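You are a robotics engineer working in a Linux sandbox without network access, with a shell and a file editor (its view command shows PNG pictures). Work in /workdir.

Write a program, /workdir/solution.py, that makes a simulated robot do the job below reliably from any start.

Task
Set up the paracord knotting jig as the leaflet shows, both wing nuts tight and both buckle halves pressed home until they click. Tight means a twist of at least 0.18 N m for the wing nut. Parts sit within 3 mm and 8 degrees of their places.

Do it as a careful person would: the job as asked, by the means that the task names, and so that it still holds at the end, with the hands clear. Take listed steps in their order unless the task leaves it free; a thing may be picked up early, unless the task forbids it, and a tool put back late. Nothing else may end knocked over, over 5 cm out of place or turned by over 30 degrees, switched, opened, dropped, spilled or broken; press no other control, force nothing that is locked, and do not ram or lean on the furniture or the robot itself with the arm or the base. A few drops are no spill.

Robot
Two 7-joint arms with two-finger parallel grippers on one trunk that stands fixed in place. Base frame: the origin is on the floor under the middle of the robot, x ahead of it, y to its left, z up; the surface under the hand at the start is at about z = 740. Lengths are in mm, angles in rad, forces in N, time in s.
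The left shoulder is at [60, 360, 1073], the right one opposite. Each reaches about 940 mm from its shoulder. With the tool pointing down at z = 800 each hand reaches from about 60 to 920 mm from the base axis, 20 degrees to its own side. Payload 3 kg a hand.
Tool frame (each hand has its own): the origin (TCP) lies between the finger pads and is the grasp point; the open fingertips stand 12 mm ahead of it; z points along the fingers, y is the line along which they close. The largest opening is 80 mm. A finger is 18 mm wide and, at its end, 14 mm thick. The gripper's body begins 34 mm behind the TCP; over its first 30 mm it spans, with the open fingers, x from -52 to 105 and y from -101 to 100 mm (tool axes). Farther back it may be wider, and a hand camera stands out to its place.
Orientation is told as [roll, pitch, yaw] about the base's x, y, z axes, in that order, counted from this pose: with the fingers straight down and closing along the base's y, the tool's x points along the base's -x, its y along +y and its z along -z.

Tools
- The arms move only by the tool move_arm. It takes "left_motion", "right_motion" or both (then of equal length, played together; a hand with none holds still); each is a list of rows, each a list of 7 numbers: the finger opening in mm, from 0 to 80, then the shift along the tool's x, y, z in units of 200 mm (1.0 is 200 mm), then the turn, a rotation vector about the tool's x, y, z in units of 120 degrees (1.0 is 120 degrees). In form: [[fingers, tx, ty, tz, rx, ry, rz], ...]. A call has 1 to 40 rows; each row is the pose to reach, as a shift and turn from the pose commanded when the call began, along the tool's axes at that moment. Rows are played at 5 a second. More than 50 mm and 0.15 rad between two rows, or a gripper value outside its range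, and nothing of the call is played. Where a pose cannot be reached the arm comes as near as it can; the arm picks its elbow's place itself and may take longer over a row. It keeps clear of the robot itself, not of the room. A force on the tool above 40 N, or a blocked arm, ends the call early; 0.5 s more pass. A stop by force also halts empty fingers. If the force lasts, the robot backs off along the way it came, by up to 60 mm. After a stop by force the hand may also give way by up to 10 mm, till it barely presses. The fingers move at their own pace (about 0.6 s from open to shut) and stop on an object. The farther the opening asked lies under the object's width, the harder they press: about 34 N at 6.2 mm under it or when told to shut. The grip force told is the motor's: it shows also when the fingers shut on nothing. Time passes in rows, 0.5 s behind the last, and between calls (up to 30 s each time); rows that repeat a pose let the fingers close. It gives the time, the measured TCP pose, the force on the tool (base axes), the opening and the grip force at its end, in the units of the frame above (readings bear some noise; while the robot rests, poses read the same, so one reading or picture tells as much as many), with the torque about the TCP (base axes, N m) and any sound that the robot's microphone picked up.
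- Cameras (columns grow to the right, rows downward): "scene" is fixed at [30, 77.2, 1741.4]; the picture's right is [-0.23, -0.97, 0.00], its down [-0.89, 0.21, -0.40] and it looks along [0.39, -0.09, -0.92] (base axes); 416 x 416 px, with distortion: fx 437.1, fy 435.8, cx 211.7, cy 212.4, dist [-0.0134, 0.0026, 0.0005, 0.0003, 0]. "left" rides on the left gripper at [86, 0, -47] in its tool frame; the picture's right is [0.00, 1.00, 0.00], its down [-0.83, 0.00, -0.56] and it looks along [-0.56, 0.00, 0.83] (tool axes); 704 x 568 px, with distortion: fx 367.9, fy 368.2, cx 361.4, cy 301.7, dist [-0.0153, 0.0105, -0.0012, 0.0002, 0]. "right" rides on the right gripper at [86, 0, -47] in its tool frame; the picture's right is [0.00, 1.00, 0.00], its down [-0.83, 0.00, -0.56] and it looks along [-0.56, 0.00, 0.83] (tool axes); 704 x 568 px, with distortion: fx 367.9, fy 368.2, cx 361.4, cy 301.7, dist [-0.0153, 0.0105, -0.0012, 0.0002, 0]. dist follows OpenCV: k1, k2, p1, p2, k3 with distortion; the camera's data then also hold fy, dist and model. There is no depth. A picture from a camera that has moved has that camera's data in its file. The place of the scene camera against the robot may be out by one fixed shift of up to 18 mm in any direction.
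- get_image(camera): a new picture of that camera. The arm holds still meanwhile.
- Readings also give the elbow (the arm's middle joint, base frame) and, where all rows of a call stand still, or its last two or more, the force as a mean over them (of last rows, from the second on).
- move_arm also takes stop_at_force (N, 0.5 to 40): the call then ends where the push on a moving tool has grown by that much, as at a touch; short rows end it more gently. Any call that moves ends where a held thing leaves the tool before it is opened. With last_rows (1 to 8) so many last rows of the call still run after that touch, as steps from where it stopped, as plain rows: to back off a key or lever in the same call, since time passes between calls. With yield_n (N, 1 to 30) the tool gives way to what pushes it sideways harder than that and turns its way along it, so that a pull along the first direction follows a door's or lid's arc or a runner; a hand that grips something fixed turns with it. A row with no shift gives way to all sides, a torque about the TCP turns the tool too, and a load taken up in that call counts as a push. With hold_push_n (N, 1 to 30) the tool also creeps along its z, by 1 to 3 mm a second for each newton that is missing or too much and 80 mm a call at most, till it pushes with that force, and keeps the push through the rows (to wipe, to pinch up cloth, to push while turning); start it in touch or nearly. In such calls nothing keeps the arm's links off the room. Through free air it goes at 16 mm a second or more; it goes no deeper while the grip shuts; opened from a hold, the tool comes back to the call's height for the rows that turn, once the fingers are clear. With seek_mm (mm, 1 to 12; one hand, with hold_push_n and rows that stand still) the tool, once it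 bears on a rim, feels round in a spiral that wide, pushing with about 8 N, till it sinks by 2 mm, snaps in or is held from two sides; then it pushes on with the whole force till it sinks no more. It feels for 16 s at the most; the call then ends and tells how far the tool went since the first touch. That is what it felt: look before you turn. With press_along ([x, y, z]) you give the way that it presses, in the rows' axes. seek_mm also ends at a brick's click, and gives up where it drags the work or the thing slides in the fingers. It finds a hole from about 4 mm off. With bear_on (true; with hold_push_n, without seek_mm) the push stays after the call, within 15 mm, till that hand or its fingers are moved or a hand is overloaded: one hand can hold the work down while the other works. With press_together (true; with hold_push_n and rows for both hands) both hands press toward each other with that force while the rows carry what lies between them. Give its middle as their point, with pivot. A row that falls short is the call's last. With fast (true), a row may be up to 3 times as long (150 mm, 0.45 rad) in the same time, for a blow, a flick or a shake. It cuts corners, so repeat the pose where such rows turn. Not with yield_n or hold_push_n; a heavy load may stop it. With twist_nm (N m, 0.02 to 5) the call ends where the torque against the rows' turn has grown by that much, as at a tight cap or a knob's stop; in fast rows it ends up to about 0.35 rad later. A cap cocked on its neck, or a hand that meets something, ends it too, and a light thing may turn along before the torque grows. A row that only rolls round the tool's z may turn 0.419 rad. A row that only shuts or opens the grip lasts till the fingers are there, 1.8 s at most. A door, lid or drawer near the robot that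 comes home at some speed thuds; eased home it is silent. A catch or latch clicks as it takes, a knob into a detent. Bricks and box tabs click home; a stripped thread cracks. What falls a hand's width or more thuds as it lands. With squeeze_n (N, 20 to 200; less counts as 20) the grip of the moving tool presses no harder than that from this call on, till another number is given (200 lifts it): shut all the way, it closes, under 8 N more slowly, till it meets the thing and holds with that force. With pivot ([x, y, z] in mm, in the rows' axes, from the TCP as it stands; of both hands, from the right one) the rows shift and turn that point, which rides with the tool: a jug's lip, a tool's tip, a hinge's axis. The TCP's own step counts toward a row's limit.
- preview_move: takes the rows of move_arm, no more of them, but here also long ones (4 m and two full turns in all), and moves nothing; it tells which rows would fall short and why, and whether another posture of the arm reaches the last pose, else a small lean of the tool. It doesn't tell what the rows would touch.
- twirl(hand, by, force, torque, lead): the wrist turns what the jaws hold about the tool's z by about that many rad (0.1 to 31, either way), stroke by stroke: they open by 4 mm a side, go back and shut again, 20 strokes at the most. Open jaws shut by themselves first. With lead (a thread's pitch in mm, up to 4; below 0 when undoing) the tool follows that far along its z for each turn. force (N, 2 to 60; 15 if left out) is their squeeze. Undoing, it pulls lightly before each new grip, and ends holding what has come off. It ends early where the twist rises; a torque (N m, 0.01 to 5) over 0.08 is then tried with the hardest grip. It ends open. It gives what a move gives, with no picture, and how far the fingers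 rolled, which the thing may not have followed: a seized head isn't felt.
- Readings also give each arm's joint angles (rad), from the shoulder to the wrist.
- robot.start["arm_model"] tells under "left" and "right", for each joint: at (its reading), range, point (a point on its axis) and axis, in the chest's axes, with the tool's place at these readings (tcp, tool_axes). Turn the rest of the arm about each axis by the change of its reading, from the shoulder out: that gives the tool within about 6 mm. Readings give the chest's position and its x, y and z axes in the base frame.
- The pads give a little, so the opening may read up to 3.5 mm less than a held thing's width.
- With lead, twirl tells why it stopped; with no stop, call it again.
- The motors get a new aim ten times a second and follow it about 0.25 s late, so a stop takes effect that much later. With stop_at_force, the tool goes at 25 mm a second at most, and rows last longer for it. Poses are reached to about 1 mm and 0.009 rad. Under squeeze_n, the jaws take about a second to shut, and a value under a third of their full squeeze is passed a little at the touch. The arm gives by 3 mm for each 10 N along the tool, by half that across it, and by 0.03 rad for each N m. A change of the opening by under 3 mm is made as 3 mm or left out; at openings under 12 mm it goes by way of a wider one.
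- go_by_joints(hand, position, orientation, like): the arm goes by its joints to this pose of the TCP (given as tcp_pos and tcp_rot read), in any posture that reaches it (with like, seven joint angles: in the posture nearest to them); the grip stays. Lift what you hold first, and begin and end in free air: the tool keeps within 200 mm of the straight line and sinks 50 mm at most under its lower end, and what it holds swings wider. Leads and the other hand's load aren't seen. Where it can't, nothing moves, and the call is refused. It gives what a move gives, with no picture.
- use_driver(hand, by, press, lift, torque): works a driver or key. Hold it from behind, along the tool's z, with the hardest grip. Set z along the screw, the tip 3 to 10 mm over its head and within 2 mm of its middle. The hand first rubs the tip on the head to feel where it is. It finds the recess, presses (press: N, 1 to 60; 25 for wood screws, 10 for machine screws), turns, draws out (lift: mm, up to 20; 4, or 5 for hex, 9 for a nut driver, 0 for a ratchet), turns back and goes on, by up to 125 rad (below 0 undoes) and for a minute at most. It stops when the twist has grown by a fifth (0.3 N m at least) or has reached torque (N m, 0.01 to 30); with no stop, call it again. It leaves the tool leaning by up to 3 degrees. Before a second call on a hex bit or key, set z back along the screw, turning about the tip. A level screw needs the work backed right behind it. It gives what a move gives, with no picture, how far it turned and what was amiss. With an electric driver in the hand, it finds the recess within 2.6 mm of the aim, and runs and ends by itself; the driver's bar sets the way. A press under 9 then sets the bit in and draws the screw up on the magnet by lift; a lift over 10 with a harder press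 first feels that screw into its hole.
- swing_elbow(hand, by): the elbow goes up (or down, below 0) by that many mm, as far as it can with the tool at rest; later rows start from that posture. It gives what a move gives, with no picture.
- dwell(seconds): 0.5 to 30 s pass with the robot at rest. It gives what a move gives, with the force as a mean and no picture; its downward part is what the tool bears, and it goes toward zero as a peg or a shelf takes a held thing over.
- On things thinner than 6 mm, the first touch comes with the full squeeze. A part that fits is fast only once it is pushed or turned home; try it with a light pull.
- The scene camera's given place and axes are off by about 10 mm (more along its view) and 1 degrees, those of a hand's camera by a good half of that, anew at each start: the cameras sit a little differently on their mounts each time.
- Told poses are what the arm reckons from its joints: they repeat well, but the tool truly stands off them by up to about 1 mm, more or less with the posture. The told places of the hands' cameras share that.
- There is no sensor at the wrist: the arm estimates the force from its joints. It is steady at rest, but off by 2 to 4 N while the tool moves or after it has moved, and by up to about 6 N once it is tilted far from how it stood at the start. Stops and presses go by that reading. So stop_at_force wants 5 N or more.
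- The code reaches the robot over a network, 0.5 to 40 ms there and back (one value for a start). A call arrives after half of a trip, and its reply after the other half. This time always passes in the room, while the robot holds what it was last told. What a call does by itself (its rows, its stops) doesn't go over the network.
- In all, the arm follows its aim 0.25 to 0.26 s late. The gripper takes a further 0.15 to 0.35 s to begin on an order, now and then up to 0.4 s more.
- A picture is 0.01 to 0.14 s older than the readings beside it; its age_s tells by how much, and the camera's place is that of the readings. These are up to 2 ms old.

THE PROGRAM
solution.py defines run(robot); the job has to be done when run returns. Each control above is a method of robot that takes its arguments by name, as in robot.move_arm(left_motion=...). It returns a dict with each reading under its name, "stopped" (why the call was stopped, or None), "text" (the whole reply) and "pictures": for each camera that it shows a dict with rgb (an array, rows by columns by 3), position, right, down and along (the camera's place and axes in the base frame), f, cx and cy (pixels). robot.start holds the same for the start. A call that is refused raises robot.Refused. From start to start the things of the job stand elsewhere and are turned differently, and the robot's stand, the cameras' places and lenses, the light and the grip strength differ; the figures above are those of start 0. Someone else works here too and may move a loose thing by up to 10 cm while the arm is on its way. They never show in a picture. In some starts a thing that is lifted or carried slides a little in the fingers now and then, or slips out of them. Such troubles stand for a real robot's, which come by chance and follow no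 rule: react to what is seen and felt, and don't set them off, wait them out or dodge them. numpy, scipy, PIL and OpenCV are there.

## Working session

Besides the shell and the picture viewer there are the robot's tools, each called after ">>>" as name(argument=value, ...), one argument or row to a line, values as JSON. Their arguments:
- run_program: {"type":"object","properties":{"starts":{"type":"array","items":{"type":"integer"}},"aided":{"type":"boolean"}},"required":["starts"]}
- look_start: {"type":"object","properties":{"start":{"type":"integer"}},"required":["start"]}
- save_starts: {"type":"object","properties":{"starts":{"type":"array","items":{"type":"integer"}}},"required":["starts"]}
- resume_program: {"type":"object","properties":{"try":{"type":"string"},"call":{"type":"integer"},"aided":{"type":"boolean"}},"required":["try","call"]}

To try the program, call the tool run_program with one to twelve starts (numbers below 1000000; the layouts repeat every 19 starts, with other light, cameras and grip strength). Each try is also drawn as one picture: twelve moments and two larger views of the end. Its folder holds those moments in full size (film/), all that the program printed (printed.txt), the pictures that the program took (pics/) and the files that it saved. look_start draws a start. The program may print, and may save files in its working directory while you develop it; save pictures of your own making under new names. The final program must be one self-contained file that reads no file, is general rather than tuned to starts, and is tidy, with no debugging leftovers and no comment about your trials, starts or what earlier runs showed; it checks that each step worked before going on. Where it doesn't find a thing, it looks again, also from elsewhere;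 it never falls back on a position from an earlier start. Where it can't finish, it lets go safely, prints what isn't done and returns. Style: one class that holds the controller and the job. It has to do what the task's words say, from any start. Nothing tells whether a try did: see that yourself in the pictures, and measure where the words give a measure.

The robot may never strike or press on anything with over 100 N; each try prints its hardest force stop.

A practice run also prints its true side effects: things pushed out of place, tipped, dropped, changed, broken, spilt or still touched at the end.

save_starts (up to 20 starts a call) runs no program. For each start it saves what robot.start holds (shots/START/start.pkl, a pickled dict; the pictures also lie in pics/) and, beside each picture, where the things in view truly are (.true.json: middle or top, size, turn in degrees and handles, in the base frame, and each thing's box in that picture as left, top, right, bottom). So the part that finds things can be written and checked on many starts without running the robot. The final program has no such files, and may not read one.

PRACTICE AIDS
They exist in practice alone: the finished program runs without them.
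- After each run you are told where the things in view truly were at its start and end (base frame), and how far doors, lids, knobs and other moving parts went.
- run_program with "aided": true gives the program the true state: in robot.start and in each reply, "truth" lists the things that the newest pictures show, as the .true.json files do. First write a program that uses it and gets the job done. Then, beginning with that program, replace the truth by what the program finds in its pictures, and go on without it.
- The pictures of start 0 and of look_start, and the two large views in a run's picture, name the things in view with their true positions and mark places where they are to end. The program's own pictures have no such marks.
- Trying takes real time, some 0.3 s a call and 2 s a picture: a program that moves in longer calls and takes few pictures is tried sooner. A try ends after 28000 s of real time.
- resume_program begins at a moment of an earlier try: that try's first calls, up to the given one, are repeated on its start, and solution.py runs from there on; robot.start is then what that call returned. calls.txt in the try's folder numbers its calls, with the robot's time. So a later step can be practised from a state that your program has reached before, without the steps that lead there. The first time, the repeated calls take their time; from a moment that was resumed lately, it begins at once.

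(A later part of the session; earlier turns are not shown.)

```bash
cd /workdir; cat src/j_job.py
```

```text
# ---------------------------------------------------------------- the robot and the job

class JigSetter:
    """Sets up the knotting jig. A step that goes wrong raises RuntimeError, and is then tried afresh."""

    def __init__(self, robot):
        self.robot, self.reading = robot, robot.start
        self.hands = [Record(name=name, side=side, home=tool_pose(PARKING * (1, side, 1)), mount=np.eye(4), mat=None, held=None)
                      for name, side in (("left", 1), ("right", -1))]
        for hand in self.hands:
            hand.aim, hand.opening = self.tool(hand), self.read(hand, "gripper_width")
            hand.camera = inverse(hand.aim) @ told_pose(robot.start["pictures"][hand.name])
        self.scene = Record(board=None, leaflet=None, racks=[], mat=None, mat_half=None, last_seen=[])
        self.loose, self.fitted, self.mishaps = [], [], []
        self.clicked, self.failures = False, 0

    # ------------------------------------------------------------ arms

    def read(self, hand, what):
        return self.reading[f"{hand.name}_{what}"]

    def tool(self, hand):
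        turn = Rotation.from_euler("xyz", self.read(hand, "tcp_rot")).as_matrix()
        return pose(self.read(hand, "tcp_pos"), turn @ TOOL_DOWN)

    def other(self, hand):
        return self.hands[hand is self.hands[0]]

    def mishap(self, hand, T, what):
        """Remember that this pose gave trouble, so that later plans shun it. Gives the error to raise."""
        self.mishaps.append((hand.side, T))
        return RuntimeError(what)

    def motion(self, hand, poses):
        """These poses as the rows of a call. The turn runs on past a half turn without a jump."""
        rows, turn = [], np.zeros(3)
        for D in inverse(hand.aim) @ poses:
            turn = min(turn_of(D), turn_of(D) - 2 * np.pi * unit(turn_of(D)), key=lambda option: norm(option - turn))
            rows.append([np.clip(hand.opening, 0, 80), *D[:3, 3] / 200, *turn / np.radians(120)])
        return {f"{hand.name}_motion": np.array(rows).tolist()}

    def can_follow(self, hand, poses):
        """Whether the arm gets through these poses from its present posture."""
        some = poses[::-1 - (len(poses) - 1) // 40][::-1]
        return "fall short" not in self.robot.preview_move(**self.motion(hand, some))["text"]

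    def play(self, hand, poses, **options):
        """Send the tool through these poses, one a row. Tells whether that was stopped."""
        for first in range(0, len(poses), 40):
            batch = poses[first:first + 40]
            self.reading = self.robot.move_arm(**self.motion(hand, batch), **options)
            short = "out of reach" in self.reading["text"]
            hand.aim = self.tool(hand) if short or self.reading["stopped"] or "hold_push_n" in options else batch[-1]
            self.clicked |= bool(re.search("heard.*(snap|click)", self.reading["text"]))
            if short:
                raise self.mishap(hand, poses[-1], f"the {hand.name} arm is at the end of its reach")
            if self.reading["stopped"]:
                return True
        return False

    def rows(self, hand, targets, speed):
        stops = [hand.aim, *targets]
        return [T for a, b in zip(stops, targets) for T in between(hand.side, a, b, speed / 5, 0.14)]

    def move(self, hand, *targets, speed=220, rest=0, **options):
        """Move through free air, and check that the tool got there."""
        stopped = self.play(hand, self.rows(hand, targets, speed) + [targets[-1]] * rest, **options)
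        if stopped or norm(self.tool(hand)[:3, 3] - targets[-1][:3, 3]) > 15:
            hand.aim = self.tool(hand)
            raise self.mishap(hand, targets[-1], f"the {hand.name} hand did not get there: {self.reading['stopped']}")

    def settle(self, hand, target, tolerance=0.7):
        """Bring the tool gently and exactly to a pose nearby."""
        for _ in range(3):
            self.move(hand, target, speed=25, rest=2, stop_at_force=12)
            miss = inverse(target) @ self.tool(hand)
            if norm(miss[:3, 3]) < tolerance and norm(turn_of(miss)) < 0.009:
                return
            hand.aim = self.tool(hand)

    def rise(self, hand, height, speed=100):
        self.move(hand, moved(hand.aim, Z * height), speed=speed)

    def grip(self, hand, opening):
        hand.opening = max(opening, 0.0)
        self.play(hand, [hand.aim])
        return self.read(hand, "gripper_width")

    def pinches(self, hand):
        """Whether anything keeps the fingers apart."""
        return hand.held is not None and self.read(hand, "gripper_width") > hand.opening + 1

    def holds(self, hand):
        return hand.held is not None and -4.5 < self.read(hand, "gripper_width") - hand.held.width < 2.5

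    def obstacles(self, *without):
        """All that is known to be in the way, as (body, pose). Low parts count as higher, for the finger ends."""
        scene, board = self.scene, self.scene.board
        things = [(RACK, T) for T in scene.racks] + [(STAND, scene.leaflet), (BOARD, board)]
        things += [(body, flat(scene.leaflet[0, 3], board[1, 3], TABLE)) for body in SURROUNDINGS]
        things += [(part.kind.body, board @ part.pose) for part in other_than(self.fitted, *without)]
        return things + [(part.kind.body, moved(part.pose, Z * 4 * (part.way.size[2] < 25)))
                         for part in other_than(self.loose, *without)]

    def bulk(self, hand):
        """The hand and its load, also as far down as it may have slid, as (body, pose in the tool frame)."""
        if hand.held:
            slid = moved(inverse(hand.held.grip.pose), Z * SLIDE)
            return [(hand_shape(round(hand.held.width)), np.eye(4))] + [(hand.held.kind.body, at) for at in (hand.held.pose, slid)]
        return [(hand_shape(round(hand.opening)), np.eye(4))]

    def way_to(self, hand, goal):
        """The lowest way to the goal on which the hand and its load clear everything; a tight one is taken slowly."""
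        start, idle, side = hand.aim, self.other(hand), hand.side
        obstacles = self.obstacles() + [(body, idle.aim @ at) for body, at in self.bulk(idle)]
        room = lambda T: min(gaps(body, T @ at, obstacles).min() for body, at in self.bulk(hand))
        ends = [(T[:2, 3], room(T) - 1, np.array(leeway(side, T)[:2]) - 1) for T in (start, goal)]
        wanted = lambda T: min(18, *(gap + 0.1 * norm(T[:2, 3] - place) for place, gap, _ in ends))
        least = lambda T: np.min([(25, 10), *(spare + 0.2 * norm(T[:2, 3] - place) for place, _, spare in ends)], axis=0)
        ways, (front, middle) = [[start, goal]], self.scene.leaflet[:2, 3]
        for aside, back, rise in product((0, 60), (0, 80, 160, -80), (0, 30, 60, 100, 150)):
            first, last = (moved(T, Y * aside * np.sign(T[1, 3] - middle) * (T[0, 3] > front)) for T in (start, goal))
            up, over = (moved(T, Z * (max(start[2, 3], goal[2, 3]) + rise - T[2, 3])) for T in (first, last))
            x = max(up[0, 3], over[0, 3]) - back
            across = [moved(T, X * (x - T[0, 3]) * (back < 0 or x < T[0, 3])) for T in (up, over)]
            ways.append([start, first, up, *across, over, last, goal])
        for share, way in product((1.0, 0.45), ways if room(goal) > -1 - SLIDE / 2 * bool(hand.held) else []):
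            poses = [into_reach(side, T, least(T)) for a, b in zip(way, way[1:]) if not np.allclose(a, b)
                     for T in between(side, a, b, 33 * share, 0.135 * share)]
            if all(room(T) >= min(wanted(T), share * wanted(T)) for T in poses):
                return poses or [goal]
        raise self.mishap(hand, goal, f"no clear way for the {hand.name} hand")

    def travel(self, hand, goal):
        """Move to the goal. An arm that would wind itself up on the way starts afresh from its parking place."""
        poses = self.way_to(hand, goal)
        if not self.can_follow(hand, poses):
            self.draw_back(hand, moved(hand.aim, Z * max(TABLE + 220 - hand.aim[2, 3], 0)))
            if hand.aim[2, 3] > TABLE + 180 - 15 * self.failures:
                self.unwind(hand)
            poses = self.way_to(hand, goal)
            if not self.can_follow(hand, poses):
                raise self.mishap(hand, goal, f"the {hand.name} arm cannot reach far enough")
        self.move(hand, *poses)

    def unwind(self, hand):
        """Go by the joints to the parking place, into an easy posture."""
        self.reading = self.robot.go_by_joints(hand=hand.name, position=hand.home[:3, 3].tolist(),
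                                               orientation=[0, 0, 0], like=EASY_POSTURE)
        hand.aim = hand.home

    def park(self, hand):
        if norm(hand.aim[:3, 3] - hand.home[:3, 3]) > 1:
            self.travel(hand, hand.home)
            self.unwind(hand)

    # ------------------------------------------------------------ looking

    def look(self, hand, opening=None):
        """A picture from the hand's camera, once the arm has come to rest and the fingers are at this opening."""
        hand.opening = opening or hand.opening
        self.play(hand, [hand.aim] * (6 if abs(hand.opening - self.read(hand, "gripper_width")) > 10 else 2))
        picture = self.robot.get_image(camera=hand.name)["pictures"][hand.name]
        tool = pose(self.tool(hand)[:3, 3], told_pose(picture)[:3, :3] @ hand.camera[:3, :3].T)
        view = make_view(picture, tool @ hand.camera, hand.mount)
        view.tool, view.opening = tool, self.read(hand, "gripper_width")
        view.blockers = [(finger_cover(round(view.opening)), tool)]
        mat = mat_colour(view.image)
        view.mat = hand.mat = hand.mat if mat is None else mat
        return view

    def look_at(self, hand, point, distance, yaw=0.0, lean=0.0):
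        camera = tool_pose((0, 0, 0), yaw, lean) @ hand.camera
        self.travel(hand, into_reach(hand.side, tool_pose(point - distance * camera[:3, 2] - camera[:3, 3], yaw, lean)))
        return self.look(hand, 80)

    def find_board(self):
        """Look over the bench with both hands till the board and the leaflet behind it are found."""
        scene, grid = self.scene, make_grid((250, -600), (1000, 600), 4)
        for ahead in (450, 560, 380):
            views = []
            for hand in self.hands:
                self.move(hand, tool_pose((ahead, 25 + hand.side * 190, 1090), lean=-0.3))
                views.append(self.look(hand, 80))
                hand.mount = seat_camera(views[-1])
            score, scene.board = find_slabs(views, BOARD, "light wood", grid, TABLE + BOARD_HEIGHT, 2 * BOARD_HALF)[0]
            scene.leaflet = find_leaflet(views, scene.board)
            self.note("found", score, backing(views, LEAFLET, scene.leaflet), scene.leaflet[:3, 3])
            if score > 0.25 and backing(views, LEAFLET, scene.leaflet) > 0.17:
                return views
        raise RuntimeError("the board and the leaflet were not found")

    def get_bearings(self):
        """Gauge both cameras on the board, and find everything on the bench."""
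        scene, views = self.scene, self.find_board()
        for hand, first in zip(self.hands, list(views)):
            self.park(self.other(hand))
            spot = scene.board[:3, 3] + Y * hand.side * 70
            near = [self.look_at(hand, spot, 220, *angles) for angles in ((0, 0), (0.8, 0), (0, -0.55))]
            hand.mount, scene.board = calibrate(near, scene.board)
            first.camera = first.told @ hand.mount
            views += self.survey_side(hand)
        scene.leaflet = find_leaflet(views, scene.board)
        grid = make_grid(scene.board[:2, 3] - (450, 650), scene.board[:2, 3] + (450, 650), 4)
        scene.mat, scene.mat_half = find_mat(views, grid, TABLE)
        self.take_stock(views)

    def survey_side(self, hand):
        """Pictures from above of the hand's half of the bench: after a failure more, and from other places."""
        views, shift = [], (0, -35, 15, -70)[self.failures % 4]
        for x, y in [(-130, 40), (-130, 300), (60, 330)] + [(20, 60)] * bool(self.failures):
            place = self.scene.board[:2, 3] + (x + shift, hand.side * (y - shift))
            self.travel(hand, into_reach(hand.side, tool_pose((*place, 970), lean=-0.42)))
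            views.append(self.look(hand, 80))
        return views

    def take_stock(self, views):
        """Find the racks and the parts that are still loose."""
        scene, middle = self.scene, self.scene.board[:2, 3]
        for view in views:
            view.blockers.append((STAND_COVER, scene.leaflet))
        racks = find_slabs(views, RACK, "dark wood", make_grid(middle - (330, 520), middle + (280, 520), 4),
                           scene.board[2, 3], 2 * RACK_HALF)
        scene.racks = [T for score, T in racks[:2] if score > 0.42]
        former, self.loose = self.loose, []
        if self.failures:
            self.search_places(views)
        for name in SEARCH_ORDER:
            self.search(views, KINDS[name], middle, (330, 520), False)
        wanted = [step.kind.name for step in self.open_steps()[:1] if self.failures]
        self.loose = [part for part in self.loose if part.kind.name not in wanted or part.score > 0.56 or part.way.seat]
        for name in SEARCH_ORDER:
            self.search(views, KINDS[name], middle, (330, 520), True)
        for part in former:  # one that did not show this time gets a closer look later
            if self.missing(part.kind) and not overlaps(part, self.loose):
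                self.loose.append(part)

    def missing(self, kind):
        held = [hand.held for hand in self.hands if hand.held]
        return kind.count - sum(part.kind is kind for part in self.loose + self.fitted + held)

    def lose(self, kind, T):
        """Remember where a part was last, to search there with care."""
        self.scene.last_seen.append((kind, apply(T, kind.standing.core.mean(0))))

    def search(self, views, kind, middle, half, thorough):
        """Look for the missing parts of one kind within this distance of the middle."""
        scene, count, grid = self.scene, self.missing(kind), make_grid(middle - half, middle + half, 2)
        if not count:
            return
        region = inside(scene.mat, scene.mat_half + 70, grid.places)
        region &= ~inside(scene.leaflet @ pose((90, 0, 0)), (90, 212), grid.places)
        fitted = [changed(part, pose=scene.board @ part.pose) for part in self.fitted]
        covered = [(part.kind.body, part.pose) for part in fitted if alike(kind, part.kind)]
        covered += [(RULER, scene.board)] * (kind.tone in PALE_TONES)
        views = [behind(view, view.blockers + covered) for view in views]
        fits = find_parts(views, kind, count, grid, scene, region, self.loose + fitted, thorough)
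        if thorough:
            strays = find_strays(views, kind, grid, scene, region, self.loose + fitted)
            fits += [fit for fit in strays if gaps(kind.body, fit.pose, self.obstacles()).min() < 6]  # none floats
        self.loose += distinct(fits, 0.33 if thorough else 0.36)[:count]
< truncated lines 262-584 >
... target = put.pose @ inverse(hand.held.pose)
        self.travel(hand, moved(target, Z * 45))
        self.check_load(hand)
        self.settle(hand, moved(target, Z * (SLIDE + 5)))
        ends = apply(put.part.way.pose @ inverse(put.part.pose) @ target, box(both(9), both(put.opening / 2 + 14), [12.4]))
        self.lower(hand, moved(target, Z * max(0.5, 1 - ends[:, 2].min())))
        self.release(hand, put.opening)
        self.loose.append(put.part)
        self.rise(hand, 60)

    def hand_over(self, taker, grip):
        """Pass a part that was taken lying to the other hand, which takes it by its head."""
        giver = self.other(taker)
        part = giver.held
        self.travel(giver, tool_pose((max(self.scene.board[0, 3] - 130, 410), 0, 940), taker.side * np.pi / 2, 0.87))
        self.check_load(giver)
        self.gauge_load(giver, self.look(giver))
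        T = min((self.tool(giver) @ part.pose @ turn for turn in turns(np.pi)),
                key=lambda T: strain(taker.side, T @ grip.pose))
        taker.opening = grip.width + 12
        if gaps(hand_shape(round(taker.opening)), T @ grip.pose, [(self.bulk(giver)[0][0], self.tool(giver))]).min() < -2.5:
            raise RuntimeError(f"the {part.kind.name} has slid too far to be handed over")
        self.travel(taker, T @ grip.pose @ pose(-Z * 70))
        self.settle(taker, T @ grip.pose @ pose(-Z * 25))
        self.move(taker, T @ grip.pose, speed=25, stop_at_force=9)
        self.take(taker, Record(kind=part.kind, way=part.kind.standing), T, grip)
        self.release(giver, part.width + 14)
        self.move(giver, giver.aim @ pose(-Z * 80), speed=100)
        self.park(giver)
        self.check_load(taker)

    def check_load(self, hand):
        if not self.holds(hand):
            self.note("width", self.read(hand, "gripper_width"), hand.held.width, self.tool(hand)[:3, 3])
            raise RuntimeError(f"the {hand.held.kind.name} does not sit in the {hand.name} hand")

    def release(self, hand, opening):
        self.grip(hand, opening)
        hand.held = None

    def lower(self, hand, target, speed=15):
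        """Let the tool down to the target, or until it meets something."""
        return self.play(hand, self.rows(hand, [target], speed), stop_at_force=7)

    def press(self, hand, force, rows, **options):
        """Press straight down with this force."""
        down = hand.aim[:3, :3].T @ -Z
        self.play(hand, [hand.aim] * rows, hold_push_n=force, press_along=down.tolist(), **options)

    def line_up(self, hand, step, turn):
        """Bring the held part right over its place. Gives the tool's pose for the part in place."""
        target = self.scene.board @ self.goal(step) @ turn @ inverse(hand.held.pose)
        self.travel(hand, moved(target, Z * (step.entry + SLIDE + 5)))
        self.check_load(hand)
        view = self.look(hand)
        self.gauge_load(hand, view)
        target = self.gauge_base(view, step) @ step.place @ turn @ inverse(hand.held.pose)
        room = gaps(hand_shape(round(hand.held.width)), target, self.obstacles()).min()
        if room < -1 or min(leeway(hand.side, target)[:2]) < -5:
            raise RuntimeError(f"the {step.kind.name} sits too badly in the fingers")
        return target

    def enter(self, hand, step, target):
        """Let the part gently into the mouth of its place, and on down. One that would tip on a rim is tried further aside."""
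        for aside in PROBES[:None if step.kind.name in TIPPY else 1]:
            aim = moved(target, self.scene.board[:3, :2] @ aside)
            self.settle(hand, moved(aim, Z * (step.entry + 3)), 0.5)
            stopped = self.lower(hand, moved(aim, Z * max(step.entry - 5, -3)), 7)
            self.note("mouth", stopped, self.tool(hand)[2, 3] - target[2, 3])
            if not stopped:
                return self.lower(hand, moved(aim, -Z * 3))

    def insert(self, hand, step, turn):
        """Put the held part in its place."""
        for _ in range(3):
            target = self.line_up(hand, step, turn)
            self.enter(hand, step, target)
            short = self.tool(hand)[2, 3] - target[2, 3]
            self.note("lower", short, (inverse(target) @ self.tool(hand))[:3, 3])
            for rows, options in ((9, {}), (3, {"seek_mm": 2.5}), (3, {"seek_mm": 3.5})):
                if short > step.rest:
                    self.press(hand, 9, rows, **options)
                    short = self.tool(hand)[2, 3] - target[2, 3]
                    self.note("feel", short, (inverse(target) @ self.tool(hand))[:3, 3])
            self.check_load(hand)
            if short <= step.rest:
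                return target
            self.rise(hand, max(step.entry + 15 - short, 5), speed=40)
        raise RuntimeError(f"the {step.kind.name} does not go into its place")

    def twist(self, hand, start, angle, **options):
        """Turn the nut on to this angle from the start of the stroke. Tells whether it got tight."""
        end = start @ pose(Z * angle / (2 * np.pi) * PITCH, Z * angle)
        while self.play(hand, self.rows(hand, [end], 50), twist_nm=TIGHT, **options):
            firm = self.play(hand, [hand.aim @ pose(turn=Z * 0.03 * i) for i in range(1, 16)], twist_nm=TIGHT)
            self.note("twist", firm, attitude(hand.side, self.tool(hand))[1])
            if firm or attitude(hand.side, hand.aim)[1] < attitude(hand.side, end)[1]:
                return firm
        return False

    def take_nut(self, hand, start):
        """Shut the fingers on the hub of a nut on its stud; they turn its wings into line. Tells whether they hold it."""
        width = UPRIGHT_GRIPS["wing nut"][0]
        for angle in (0, np.pi / 2):
            self.move(hand, start @ pose(turn=Z * angle), rest=1)
            self.settle(hand, hand.aim)
            if abs(self.grip(hand, width - 9) - width) < 3.5:
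                return True
            self.grip(hand, width + WING_ROOM)
        return False

    def screw_down(self, nut, fitting):
        """Run the nut down its stud by half turns till it is tight."""
        hand, step = fitting.hand, nut.step
        for stroke in range(24):
            if stroke % 4 == 0:
                start = self.gauge_base(self.look(hand, fitting.opening), step) @ step.place @ fitting.turn @ fitting.grip.pose
            if not self.take_nut(hand, start):
                break
            tight = self.twist(hand, start, np.pi, **{"hold_push_n": 4} if stroke == 12 or self.failures and not stroke else {})
            self.grip(hand, fitting.opening)
            if tight:
                nut.pose = step.place @ flat(0, 0, 0, yaw_of(inverse(self.scene.board) @ hand.aim @ inverse(fitting.grip.pose)))
                self.note("strokes", stroke)
                return
        self.fitted = other_than(self.fitted, nut)
        raise RuntimeError("the wing nut does not get tight")

    def click_home(self, hand, target):
        """Press a buckle half onto its mate till it clicks, and take the load off again."""
        for force in (18, 30):
            if not self.clicked:
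                self.press(hand, force, 6)
                self.note("press", force, self.clicked, self.tool(hand)[2, 3] - target[2, 3], self.read(hand, "contact_force"))
        self.press(hand, 2, 6)
        self.note("unload", self.tool(hand)[2, 3] - target[2, 3], self.read(hand, "contact_force"))
        if not self.clicked:
            raise RuntimeError(f"the {hand.held.kind.name} does not click")

    # ------------------------------------------------------------ the job

    def fetch(self, step):
        """Get a part for this step into a hand, upright. Gives the way to fit it."""
        for _ in range(8):
            plan = self.plan_fetch(step)
            self.note("plan", plan)
            if not self.pick(plan):
                continue
            if plan.fitting is None:
                self.put_down(plan.put)
                continue
            if not plan.part.way.upright:
                self.hand_over(plan.fitting.hand, plan.fitting.grip)
            return plan.fitting
        raise RuntimeError(f"no {step.kind.name} could be taken")

    def put_in(self, step):
        """Fetch a part and put it in its place; a nut gets its first half turn. Gives the way it was held."""
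        fitting = self.fetch(step)
        hand, self.clicked = fitting.hand, False
        target = self.insert(hand, step, fitting.turn)
        if "buckle" in step.kind.name:
            self.click_home(hand, target)
        hand.held = None
        self.fitted.append(Record(kind=step.kind, pose=self.goal(step) @ fitting.turn, step=step, done=False))
        if step.kind.name == "wing nut":
            self.twist(hand, hand.aim, np.pi, hold_push_n=4)
        self.grip(hand, fitting.opening)
        return fitting

    def go_back_to(self, part):
        """Bring an open hand to a part that is in its place. Gives the way to hold it."""
        fitting = self.fittings(part.step, part)[0]
        self.park(self.other(fitting.hand))
        fitting.hand.opening = fitting.opening
        self.travel(fitting.hand, moved(fitting.pose @ fitting.grip.pose, Z * 45))
        self.gauge_board(self.look(fitting.hand))
        self.settle(fitting.hand, self.scene.board @ self.goal(part.step) @ fitting.turn @ fitting.grip.pose)
        return fitting

    def do_step(self, step):
        """Do one step of the leaflet, or what is left of it, and look whether the part sits in its place."""
        fitting = self.go_back_to(self.part_at(step)) if self.part_at(step) else self.put_in(step)
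        hand, part = fitting.hand, self.part_at(step)
        if step.kind.name == "wing nut":
            self.screw_down(part, fitting)
        part.done = True
        self.rise(hand, 55)
        self.check_places([self.look(hand)], [part])

    def doubtful(self, views, parts, least):
        """The fitted parts that these views should show in their places, but do not."""
        scores = [[] for _ in parts]
        for view in views:
            self.gauge_board(view)
            for part, found in zip(parts, scores):
                found += self.shows(view, part)
        return [part for part, found in zip(parts, scores) if max(found, default=1) < least]

    def check_places(self, views, parts):
        """Strike off a part that shows in its place neither in these views nor in two closer ones."""
        for part in self.doubtful(views, [part for part in parts if part.kind.name not in FELT_HOME], 0.4):
            place = apply(self.scene.board @ part.pose, part.kind.standing.core.mean(0))
            hand = self.hands[int(place[1] < 0)]
            self.park(self.other(hand))
            if self.doubtful([self.look_at(hand, place, 200, 0, lean) for lean in (0, -0.4)], [part], 0.3):
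                self.fitted = other_than(self.fitted, part)
                self.lose(part.kind, self.scene.board @ part.pose)
                raise RuntimeError(f"the {part.kind.name} is not in its place")

    def inspect(self):
        """Look at the whole jig from both ends."""
        views = []
        for hand in self.hands:
            self.park(self.other(hand))
            views += [self.look_at(hand, self.scene.board[:3, 3] + (0, hand.side * aside, 30), 230, 0, lean)
                      for aside, lean in ((150, 0), (60, -0.4))]
        self.check_places(views, self.fitted)

    def draw_back(self, hand, target):
        """Move gently toward the target, as far as that goes."""
        with suppress(RuntimeError):
            self.play(hand, self.rows(hand, [target], 40), stop_at_force=12)

    def free_hands(self):
        """Draw both hands back from what they touch, and set down what they hold."""
        for hand in sorted(self.hands, key=self.holds):
            hand.aim, width = self.tool(hand), self.read(hand, "gripper_width")
            if hand.held:
                self.lose(hand.held.kind, hand.aim @ hand.held.pose)
            if self.holds(hand) or self.pinches(hand) and hand.aim[2, 3] > TABLE + 60 and not self.other(hand).held:
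                hand.held.width = width
                self.draw_back(hand, moved(hand.aim, Z * 50))
            else:
                self.release(hand, max(width + 4, hand.held.width + 6) if hand.held else hand.opening)
                if hand.aim[2, 3] < TABLE + 250:
                    self.draw_back(hand, hand.aim @ pose(-Z * 50))
        for hand in sorted(self.hands, key=self.holds):
            if self.holds(hand):
                part, grip = changed(hand.held, pose=hand.aim @ hand.held.pose), hand.held.grip
                plan = Record(hand=hand, part=part, grip=grip, opening=grip.width + 10, tilt=0.0)
                self.put_down(self.plan_put(plan, [], self.obstacles()))
            hand.held = None
            self.park(hand)

    def recover(self):
        """Empty the hands and look for all the loose parts again, each time from other places."""
        self.free_hands()
        views = []
        for hand in self.hands:
            self.park(self.other(hand))
            views += self.survey_side(hand)
            self.gauge_board(views[-1])
        self.take_stock(views)

    def withdraw(self):
        """Leave the hands empty and clear. Where that fails, a load is set down right under the hand."""
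        try:
            self.free_hands()
        except (RuntimeError, self.robot.Refused):
            for hand in self.hands:
                with suppress(RuntimeError, self.robot.Refused):
                    if self.pinches(hand):
                        self.lower(hand, moved(hand.aim, Z * (TABLE + 13 - hand.aim[2, 3])))
                        self.release(hand, hand.held.width + 10)
                    self.rise(hand, max(900 - hand.aim[2, 3], 0), speed=40)

    def open_steps(self):
        return [step for step in STEPS if not (self.part_at(step) and self.part_at(step).done)]

    def run(self):
        inspected = False
        for _ in range(5 * len(STEPS)):
            try:
                if self.scene.mat is None:
                    self.get_bearings()
                elif self.failures:
                    self.recover()
                if self.open_steps():
                    self.do_step(self.open_steps()[0])
                else:
                    self.inspect()
                    inspected = True
                self.failures = 0
            except (RuntimeError, self.robot.Refused) as trouble:
                print(f"Trouble: {trouble}")
                self.failures += 1
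            if inspected or self.failures == 8:
                break
        if self.scene.leaflet is not None:
            self.withdraw()
        for name in dict.fromkeys(step.kind.name for step in self.open_steps()):
            print(f"Not done: {name}")
        print("The jig is set up." if inspected else "The job is not finished.")


def run(robot):
    JigSetter(robot).run()
```

```bash
cd /workdir; sed -n 258,590p src/j_job.py
```

```text
        if thorough:
            strays = find_strays(views, kind, grid, scene, region, self.loose + fitted)
            fits += [fit for fit in strays if gaps(kind.body, fit.pose, self.obstacles()).min() < 6]  # none floats
        self.loose += distinct(fits, 0.33 if thorough else 0.36)[:count]

    def search_places(self, views):
        """Look for a part that has slipped from the fingers into one of its places on the jig."""
        steps = self.open_steps()
        for step in steps:
            kind, way = step.kind, step.kind.rests[0]
            if kind is steps[0].kind and self.missing(kind) and not self.part_at(step):
                T = self.scene.board @ self.goal(step)
                yaws = np.arange(0, np.pi, 0.2) if kind.name == "wing nut" else [0]
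                fit = max((lay(views, kind, way, moved(T, Z * (way.seat + rise)), yaws, 3)
                           for rise in np.arange(0, step.entry + 2, 2)), key=lambda fit: fit.score)
                self.note("place", kind.name, fit.score, (fit.pose - T)[:3, 3])
                if fit.score > 0.42 and kind.name == "wing nut":
                    self.fitted.append(Record(kind=kind, pose=inverse(self.scene.board) @ fit.pose, step=step, done=False))
                elif fit.score > 0.42:
                    self.loose.append(fit)

    def confirm(self, hand, view, part):
        """Find the part afresh in a near view. Tells whether it still lies as it was thought to."""
        ground = part.pose @ inverse(part.way.pose)
        yaws = [0, -0.1, 0.1] if part.way.period else [0]
        ways = [way for way in likely_rests(part.kind, self.scene) if way.seat == part.way.seat
                and abs(way.size[0] - part.way.size[0]) < 1 and abs(way.size[2] - part.way.size[2]) < 8]  # those that look alike
        fit = max((lay([view], part.kind, way, ground, yaws, 5) for way in ways), key=lambda fit: fit.score)
        self.note("confirm", fit.score, (fit.pose - part.pose)[:2, 3], fit.way is part.way)
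        if fit.score > 0.3 or backing([view], fit.way.body, fit.pose) > 0.5:  # shadow or glare may hide its colour
            same = fit.way is part.way if fit.way.toppled or part.way.toppled else part.way.rolled or not fit.way.rolled
            part.way = part.way if same else fit.way
            part.pose = fit.pose @ inverse(fit.way.pose) @ part.way.pose
            return same
        self.loose = other_than(self.loose, part)
        self.lose(part.kind, part.pose)
        self.mishaps.append((hand.side, hand.aim))
        self.search([view], part.kind, part.pose[:2, 3], (150, 150), True)
        return False

    def gauge_load(self, hand, view):
        """Measure how the part sits in the fingers; it may have slid.

        One view tells depth poorly, so along its line of sight a small shift is not believed."""
        held, tool, body = hand.held, view.tool, hand.held.kind.body
        near = behind(view, [(fingers(view.opening), tool)])
        slack = np.array([1.0, 0.4, 1.0, 0.004, 0.008, 0.004])
        if held.kind.name == "wing nut" and held.way.upright:
            spins = [held.pose @ flat(0, 0, 0, angle) for angle in np.arange(-12, 13) * 0.04]
            held.pose, slack[5] = max(spins, key=lambda T: support(near, body, tool @ T)[0]), 0.03
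        slides = [moved(tool @ held.pose, -Z * drop) for drop in np.arange(2, SLIDE + 6, 0.7)]
        turned = [tool @ pose(Z * drop, Y * angle) @ held.pose for angle in np.arange(-10, 11) * 0.04
                  for drop in (0, 12) if held.way.upright]
        guesses = [(0.0, tool @ held.pose, slack, (5, 4, 3, 2, 1.5))]  # each with its handicap
        guesses += [(0.04, T, slack, (3, 2, 1.5)) for T in sorted(slides, key=lambda T: -support(near, body, T)[0])[:3]]
        guesses += [(0.14, T, slack * [1, 1, 1, 1, 3, 1], (4, 3, 2, 1.5))
                    for _, T in sweep(near, body, turned, 12, tool[:3, [0, 2]].T, 1.5)[:6]]
        fits = [refine([near], body, T, tool, *freedom) for _, T, *freedom in guesses]
        scores = [support(near, body, T)[0] - guess[0] for T, guess in zip(fits, guesses)]
        fit = fits[np.argmax(scores)]
        shift = (fit @ inverse(held.pose) - tool)[:3, 3]
        sight = unit(apply(fit, held.way.core.mean(0)) - view.camera[:3, 3])
        across = shift - (shift @ sight) * sight
        depth = (shift @ sight) - (norm(across) > 0.9) * sight[2] * across[2] / (1 - sight[2] ** 2)
        self.note("load", max(scores), inverse(tool) @ fit @ inverse(held.pose), depth)
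        if max(scores) > 0.25:
            held.pose = inverse(tool) @ moved(fit, -sight * depth * (abs(depth) < 6))
        view.blockers.append((body, tool @ held.pose))

    def gauge_board(self, view):
        """Measure where the board is now; it is light, and slides."""
        known, fits = self.scene.board, []
        for span, steps, handicap, enough in ((3, 0, 0.0, 1.0), (22, 2, 0.03, 0.6), (45, 12, 0.05, 0.0)):
            turned = [known @ flat(0, 0, 0, 0.012 * step) for step in range(-steps, steps + 1)]
            for _, T in sweep(view, BOARD, turned, span, blur=1.5)[:3]:
                seen = behind(view, view.blockers + [(part.kind.body, T @ part.pose) for part in self.fitted])
                fit = refine([seen], BOARD, T, T, [3, 3, 0, 0, 0, 0.01])
                fits.append((support(seen, BOARD, fit)[0] - handicap, fit))
            score, fit = max(fits, key=lambda option: option[0])
            if score > enough:
                break
        self.note("board", score, inverse(known) @ fit)
        if score < 0.3:
            raise RuntimeError("the board is not where it was")
        self.scene.board = fit

    def gauge_base(self, view, step):
        """The pose of what the step's part goes on, as this view shows it."""
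        self.gauge_board(view)
        base, board = self.base(step), self.scene.board
        view.blockers += [(part.kind.body, board @ part.pose) for part in other_than(self.fitted, base)]
        view.blockers += [(BOARD, board)] * (base is not None)
        body = base.kind.body if base else only(BOARD, norm(BOARD.points - step.place[:3, 3]) < 85)
        T = board @ base.pose if base else board
        fit = refine([view], body, T, T @ pose(step.place[:3, 3]), [1.0, 1.0, 0.3, 0, 0, 0.01 if base else 0.002])
        score = support(view, body, fit)[0]
        self.note("base", score, inverse(T @ step.place) @ fit @ step.place, view)
        return fit if score > 0.25 else T

    def shows(self, view, part):
        """How well the view bears out that a fitted part is in its place; empty where too little of it is in sight."""
        board, kind = self.scene.board, part.kind
        others = [(other.kind.body, board @ other.pose) for other in other_than(self.fitted, part)]
        view = behind(view, view.blockers[:1] + others + [(BOARD, board)])
        fit = refine([view], kind.body, board @ part.pose, board @ part.pose, [1, 1, 0.5, 0.01, 0.01, 0.05 * (kind.period > 0)])
        score, share = support(view, kind.body, fit)
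        self.note("shows", kind.name, score, share, inverse(board @ part.pose) @ fit, view)
        return [score] * int(share > 0.25)

    def part_at(self, step):
        return next((part for part in self.fitted if part.step is step), None)

    def base(self, step):
        return next((part for part in self.fitted if part.kind.name == step.base), None)

    def goal(self, step):
        """The part's place in the board's frame."""
        return self.base(step).pose @ step.place if self.base(step) else step.place

    # ------------------------------------------------------------ planning

    def hold(self, hand, grip, poses, obstacles, rooms=FINGER_ROOMS, limit=np.inf):
        """The easiest way to come down on a part with this grip, at one of these poses of the part.

        Its cost is infinite where none is in reach and leaves room for the hand."""
        best, options, least = Record(cost=limit, hand=hand, grip=grip), [], 1.6 / max(self.failures, 1)
        for T in poses:
            tool = T @ grip.pose
            cost = max(strain(hand.side, tool), strain(hand.side, above(tool, HOVER))) + 3 * abs(grip.lean)
            for side, U in self.mishaps:
                likeness_ = np.exp(-norm((U - tool)[:2, 3]) / 40 - norm(turn_of(inverse(U) @ tool)) / 0.3)
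                cost += 8 * likeness_ * (side == hand.side)
            options.append((cost, T, tool))
        for cost, T, tool in sorted(options, key=lambda option: option[0]):
            for opening in np.minimum(grip.width + np.array(rooms), 80):
                hand_body = hand_shape(round(opening))
                room = gaps(hand_body, tool, obstacles) if cost < best.cost else np.zeros(1)
                total = cost + 4 * np.exp(-room / 4).sum()
                if room.min() > least and total < best.cost and gaps(hand_body, above(tool, HOVER), obstacles).min() > 3 * least:
                    best.cost, best.pose, best.opening = total, T, opening
        best.cost = best.cost if best.cost < limit else np.inf
        return best

    def screwing(self, hand, grip, T, obstacles):
        """The hand on a nut at this pose, turned to where a half turn of it can begin."""
        middle = attitude(hand.side, T @ grip.pose)[1]
        stroke = [self.hold(hand, grip, [T @ flat(0, 0, 0, angle - middle)], obstacles, [WING_ROOM])
                  for angle in np.linspace(np.pi / 2, -np.pi / 2, 9)]
        return changed(stroke[0], cost=max(option.cost for option in stroke))

    def fittings(self, step, part=None):
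        """The ways to hold the step's part at its place, cheapest first."""
        kind, T = step.kind, self.scene.board @ self.goal(step)
        grips, obstacles = fitting_grips(kind, UPRIGHT_GRIPS[kind.name][1]), nearby(self.obstacles(part), T)
        if kind.name == "wing nut":
            options = [self.screwing(hand, grips[0], T, obstacles) for hand in self.hands]
        else:
            options = [self.hold(hand, grip, T @ turns(kind.period), obstacles, [9.0])
                       for hand in self.hands for grip in grips]
        options = [option for option in options if option.cost < np.inf]
        for option in options:
            option.turn = inverse(T) @ option.pose
            option.cost += 3 * abs(option.grip.lean) + 1.5 * (option.grip.place != grips[0].place)
        return sorted(options, key=lambda option: option.cost)

    def cheapest(self, part, options, obstacles):
        """The best of these ways (cost so far, hand, grip, details) to take the part."""
        best, poses = Record(cost=np.inf), part.pose @ turns(part.way.period)
        obstacles = nearby(obstacles, part.pose) + [(part.kind.body, part.pose)]
        for cost, hand, grip, details in options:
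            if cost < best.cost:
                plan = self.hold(hand, grip, poses @ grip.slant, obstacles, limit=best.cost - cost)
                if plan.cost < np.inf:
                    best = changed(plan, cost=cost + plan.cost, part=part, turn=inverse(part.pose) @ plan.pose,
                                   fitting=details.get("fitting"), tilt=details.get("tilt", 0.0))
        return best

    def plan_pick(self, part, fittings, obstacles):
        """The cheapest way to take the part so that it can be fitted: as it stands, handed over, or stood up first."""
        kind, way = part.kind, part.way
        if way.upright:
            options = [(f.cost, f.hand, upright_grip(kind, f.grip.place, f.grip.lean, f.grip.flip, way.seat), {"fitting": f})
                       for f in fittings]
        elif kind.name == "wing nut" or way.toppled:
            options = [(grip.cost + 14 * tilt ** 2, hand, grip, {"tilt": tilt})
                       for hand in self.hands for grip, tilt in tipping_grips(kind, way)]
        else:
            clear = CROSSWISE_GRIPS[kind.name][0][1] + 27 * ("buckle" not in kind.name)
            options = [(f.cost + 0.5 * rank, self.other(f.hand), grip, {"fitting": f})
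                       for f in fittings if f.grip.place[1] > clear and abs(f.grip.lean) < 0.2
                       for rank, grip in enumerate(giving_grips(kind))]
        return self.cheapest(part, options, obstacles)

    def plan_carry(self, part, obstacles):
        """The cheapest way to take the part just to put it down elsewhere."""
        best = lambda grips: self.cheapest(part, [(grip.cost, hand, grip, {}) for grip in grips for hand in self.hands], obstacles)
        plan = best(carrying_grips(part.kind, part.way))
        return plan if plan.cost < 16 else min(plan, best(rough_grips(part)), key=lambda option: option.cost)

    def free_places(self, kind, way, obstacles):
        """Poses for a part on open ground of the mat or between the end blocks, the roomiest and nearest first."""
        scene = self.scene
        grid = make_grid(scene.board[:2, 3] - 450, scene.board[:2, 3] + 450, 5)
        shelf = inside(scene.board @ pose((-51, -12, 0)), (50, 37), grid.places) & (way.size[2] < 60)
        free = inside(scene.mat, scene.mat_half - 10, grid.places)
        free &= ~inside(scene.leaflet @ pose((200, 0, 0)), (210, 220), grid.places)
        for body, T in obstacles:
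            if not any(body is other for other in SURROUNDINGS):
                free &= ~covers(body, T, grid.places, 0) | shelf & (body is BOARD)
        room = cv2.distanceTransform(free.astype(np.uint8), cv2.DIST_L2, 3) * grid.step
        places, options = grid.places[::4, ::4][free[::4, ::4]], []
        heights = scene.board[2, 3] - BOARD_HEIGHT * ~shelf[::4, ::4][free[::4, ::4]]
        for yaw in np.arange(12 if way.period else 1) * np.pi / 6:
            footprint = apply(flat(0, 0, 0, yaw) @ way.pose, kind.body.sparse[::3])[:, :2]
            clear = sample(room, (places[:, None] + footprint - grid.places[0, 0]) / grid.step)[..., 0].min(1)
            options += [(norm(place - (430, 0)) / 200 + 3 * np.exp(-gap / 25), flat(*place, z, yaw) @ way.pose)
                        for place, z, gap in zip(places, heights, clear) if gap > 12]
        return [T for _, T in sorted(options, key=lambda option: option[0])]

    def next_cost(self, part, fittings, obstacles):
        """What it will cost to take the part again. A lying nut may have rolled onto a wing by then."""
        cost, way = self.plan_pick(part, fittings, obstacles).cost, part.kind.rests[-1]
        if way.rolled and not part.way.upright and cost < np.inf:
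            rolled = changed(part, way=way, pose=part.pose @ inverse(part.way.pose) @ way.pose)
            cost += 0.3 * (min(self.plan_pick(rolled, fittings, obstacles).cost, 30) - cost)
        return cost

    def plan_put(self, plan, fittings, obstacles):
        """Where to set the part down so that it can be taken again for fitting."""
        kind, way, best = plan.part.kind, plan.part.way, Record(cost=np.inf)
        way = way.righted if plan.tilt else kind.standing if way.upright else kind.lying if way.rolled else way
        spins, room = turns(2 * np.pi if way.period else 0), plan.opening - plan.grip.width
        places = self.free_places(kind, way, obstacles)[:3000]
        for let_go in let_go_poses(plan, way):
            for count, T in enumerate(places):
                put = self.hold(plan.hand, plan.grip, T @ spins @ let_go, nearby(obstacles, T), [room], best.cost - 2)
                if put.cost < np.inf:
                    put.part = Record(kind=kind, way=way, pose=T)
                    put.cost += self.next_cost(put.part, fittings, obstacles) if fittings else 0
                    best = min(best, put, key=lambda option: option.cost)
                if best.cost < 8 + count / 40:
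                    break
            if best.cost < np.inf:
                return best
        raise RuntimeError(f"there is no place to put the {kind.name} down")

    def plan_removal(self, part):
        """Carry a part that is in the way to open ground."""
        plan = self.plan_carry(part, self.obstacles(part))
        if plan.cost == np.inf:
            raise RuntimeError(f"the {part.kind.name} is in the way and cannot be reached")
        return changed(plan, put=self.plan_put(plan, [], self.obstacles()))

    def plan_clearing(self, parts):
        """Carry off a loose part that keeps the hand from one of these."""
        for part, other in product(parts, other_than(self.loose, *parts)):
            near = norm((other.pose - part.pose)[:2, 3]) < 170 and not other.way.seat
            if near and self.plan_carry(part, self.obstacles(part, other)).cost < np.inf:
                with suppress(RuntimeError):
                    return self.plan_removal(other)
        raise RuntimeError(f"the {parts[0].kind.name} cannot be reached")

    def plan_fetch(self, step):
        """What to pick up next for this step, and where to put it down if it cannot be fitted from that grip."""
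        parts = [part for part in self.loose if part.kind is step.kind]
        if not parts:
            raise RuntimeError(f"the {step.kind.name} was not found")
        on_board = [part for part in parts if covers(BOARD, self.scene.board, apply(part.pose, part.way.core), 0).any()]
        fittings, parts = self.fittings(step, *on_board[:1]), on_board[:1] or parts
        for part in [] if fittings else self.loose:  # a loose part may keep the hand from the place
            if not fittings and self.fittings(step, part):
                if part.kind is not step.kind:
                    return self.plan_removal(part)
                fittings, parts = self.fittings(step, part), [part]
        if not fittings:
            raise RuntimeError(f"the place of the {step.kind.name} cannot be reached")
        plan = min((self.plan_pick(part, fittings, self.obstacles(part)) for part in parts), key=lambda p: p.cost)
        detour = fittings[0].cost + (12 if step.kind.name == "wing nut" else 6)
        if plan.cost > detour + 2:
            carry = min((self.plan_carry(part, self.obstacles(part)) for part in parts), key=lambda p: p.cost)
            plan = carry if carry.cost + detour < plan.cost else plan
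        if plan.cost == np.inf:
            return self.plan_clearing(parts)
        if plan.fitting is None:
            plan.put = self.plan_put(plan, fittings, self.obstacles(plan.part))
        return plan

    # ------------------------------------------------------------ handling

    def pick(self, plan):
        """Take the part, after a last look at it. Tells False if it is not where it was."""
        hand, part, grip = plan.hand, plan.part, plan.grip
        self.park(self.other(hand))
        hand.opening = min(hand.opening, plan.opening)
        self.travel(hand, above(part.pose @ plan.turn @ grip.pose, HOVER))
        if not self.confirm(hand, self.look(hand, plan.opening), part):
            return False
        target = part.pose @ plan.turn @ grip.pose
        self.settle(hand, above(target, 30))
        if self.play(hand, self.rows(hand, [target], 25), stop_at_force=9):
            self.note("touch", self.tool(hand)[2, 3] - target[2, 3])
            if self.tool(hand)[2, 3] > target[2, 3] + 3:
                raise self.mishap(hand, target, f"the fingers met something on the way to the {part.kind.name}")
            self.rise(hand, 0.3)
        self.loose = other_than(self.loose, part)
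        self.take(hand, part, part.pose @ plan.turn, grip)
        self.move(hand, above(target, 22), speed=40)
        self.move(hand, above(target, HOVER - 10), speed=100)
        if not self.holds(hand) and self.pinches(hand):
            self.lower(hand, target)
        self.check_load(hand)
        return True

    def take(self, hand, part, T, grip):
        """Shut the fingers on the part at this pose."""
        slip = (inverse(self.tool(hand)) @ T @ grip.pose)[:3, 3] * (1, 0, 1)
        for spare in (6, 2.7, -0.6) * part.way.rolled:  # a quick grip would flip it over
            self.grip(hand, grip.width + spare)
        width = np.clip(self.grip(hand, grip.narrowest - 9), grip.narrowest, grip.width + 1.5)
        hand.held = Record(kind=part.kind, way=part.way, pose=moved(inverse(grip.pose), slip), width=width, grip=grip)
        if not self.holds(hand):
            self.note("width", self.read(hand, "gripper_width"), hand.held.width, self.tool(hand)[:3, 3])
            raise self.mishap(hand, hand.aim, f"the {hand.name} hand missed the {part.kind.name}")

    def put_down(self, put):
        hand = put.hand
        target = put.pose @ inverse(hand.held.pose)
        self.travel(hand, moved(target, Z * 45))
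        self.check_load(hand)
        self.settle(hand, moved(target, Z * (SLIDE + 5)))
        ends = apply(put.part.way.pose @ inverse(put.part.pose) @ target, box(both(9), both(put.opening / 2 + 14), [12.4]))
        self.lower(hand, moved(target, Z * max(0.5, 1 - ends[:, 2].min())))
        self.release(hand, put.opening)
```

```bash
cd /workdir; cat dev/build.py dev/x6.py; awk 'length>=120 {print FILENAME": "FNR": "length}' src/*.py
```

```text
"""build.py <experiment file|final> [checkpoint.pkl] [key=value ...]"""
import sys,glob,base64,re
src=''.join(open(f).read() for f in sorted(glob.glob('/workdir/src/[a-z]_*.py')))
if sys.argv[1]=='final':
    src=''.join(l for l in src.splitlines(True) if not l.strip().startswith('self.note(')).rstrip()+'\n'
else:
    cfg={}
    for a in sys.argv[2:]:
        if a.endswith('.pkl'): cfg['resume']=base64.b64encode(open(a,'rb').read()).decode()
        else: k,v=a.split('=',1); cfg[k]=eval(v)
    src+=f'\nCFG={cfg!r}\n'+open('/workdir/dev/harness.py').read()+open(sys.argv[1]).read()
compile(src,'solution.py','exec'); open('/workdir/solution.py','w').write(src); print(len(src.splitlines()),'lines')


def experiment(j):
    j.failures = CFG.get('recover', j.failures)
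    j.run()
src/b_shape.py: 45: 136
src/c_view.py: 158: 132
src/d_parts.py: 59: 123
src/d_parts.py: 104: 122
src/f_colour.py: 36: 125
src/g_find.py: 46: 120
src/g_find.py: 64: 120
src/g_find.py: 133: 124
src/g_find.py: 136: 122
src/g_find.py: 149: 131
src/h_space.py: 97: 140
src/i_steps.py: 41: 122
src/i_steps.py: 50: 124
src/i_steps.py: 67: 121
src/i_steps.py: 131: 132
src/i_steps.py: 161: 126
src/i_steps.py: 166: 131
src/j_job.py: 8: 128
src/j_job.py: 109: 131
src/j_job.py: 119: 121
src/j_job.py: 174: 120
src/j_job.py: 231: 120
src/j_job.py: 275: 123
src/j_job.py: 284: 129
src/j_job.py: 288: 120
src/j_job.py: 312: 120
src/j_job.py: 362: 128
src/j_job.py: 396: 129
src/j_job.py: 439: 125
src/j_job.py: 453: 131
src/j_job.py: 525: 120
src/j_job.py: 588: 123
src/j_job.py: 604: 124
src/j_job.py: 647: 127
src/j_job.py: 685: 122
src/j_job.py: 700: 127
src/j_job.py: 703: 128
src/j_job.py: 706: 128
src/j_job.py: 717: 127
```

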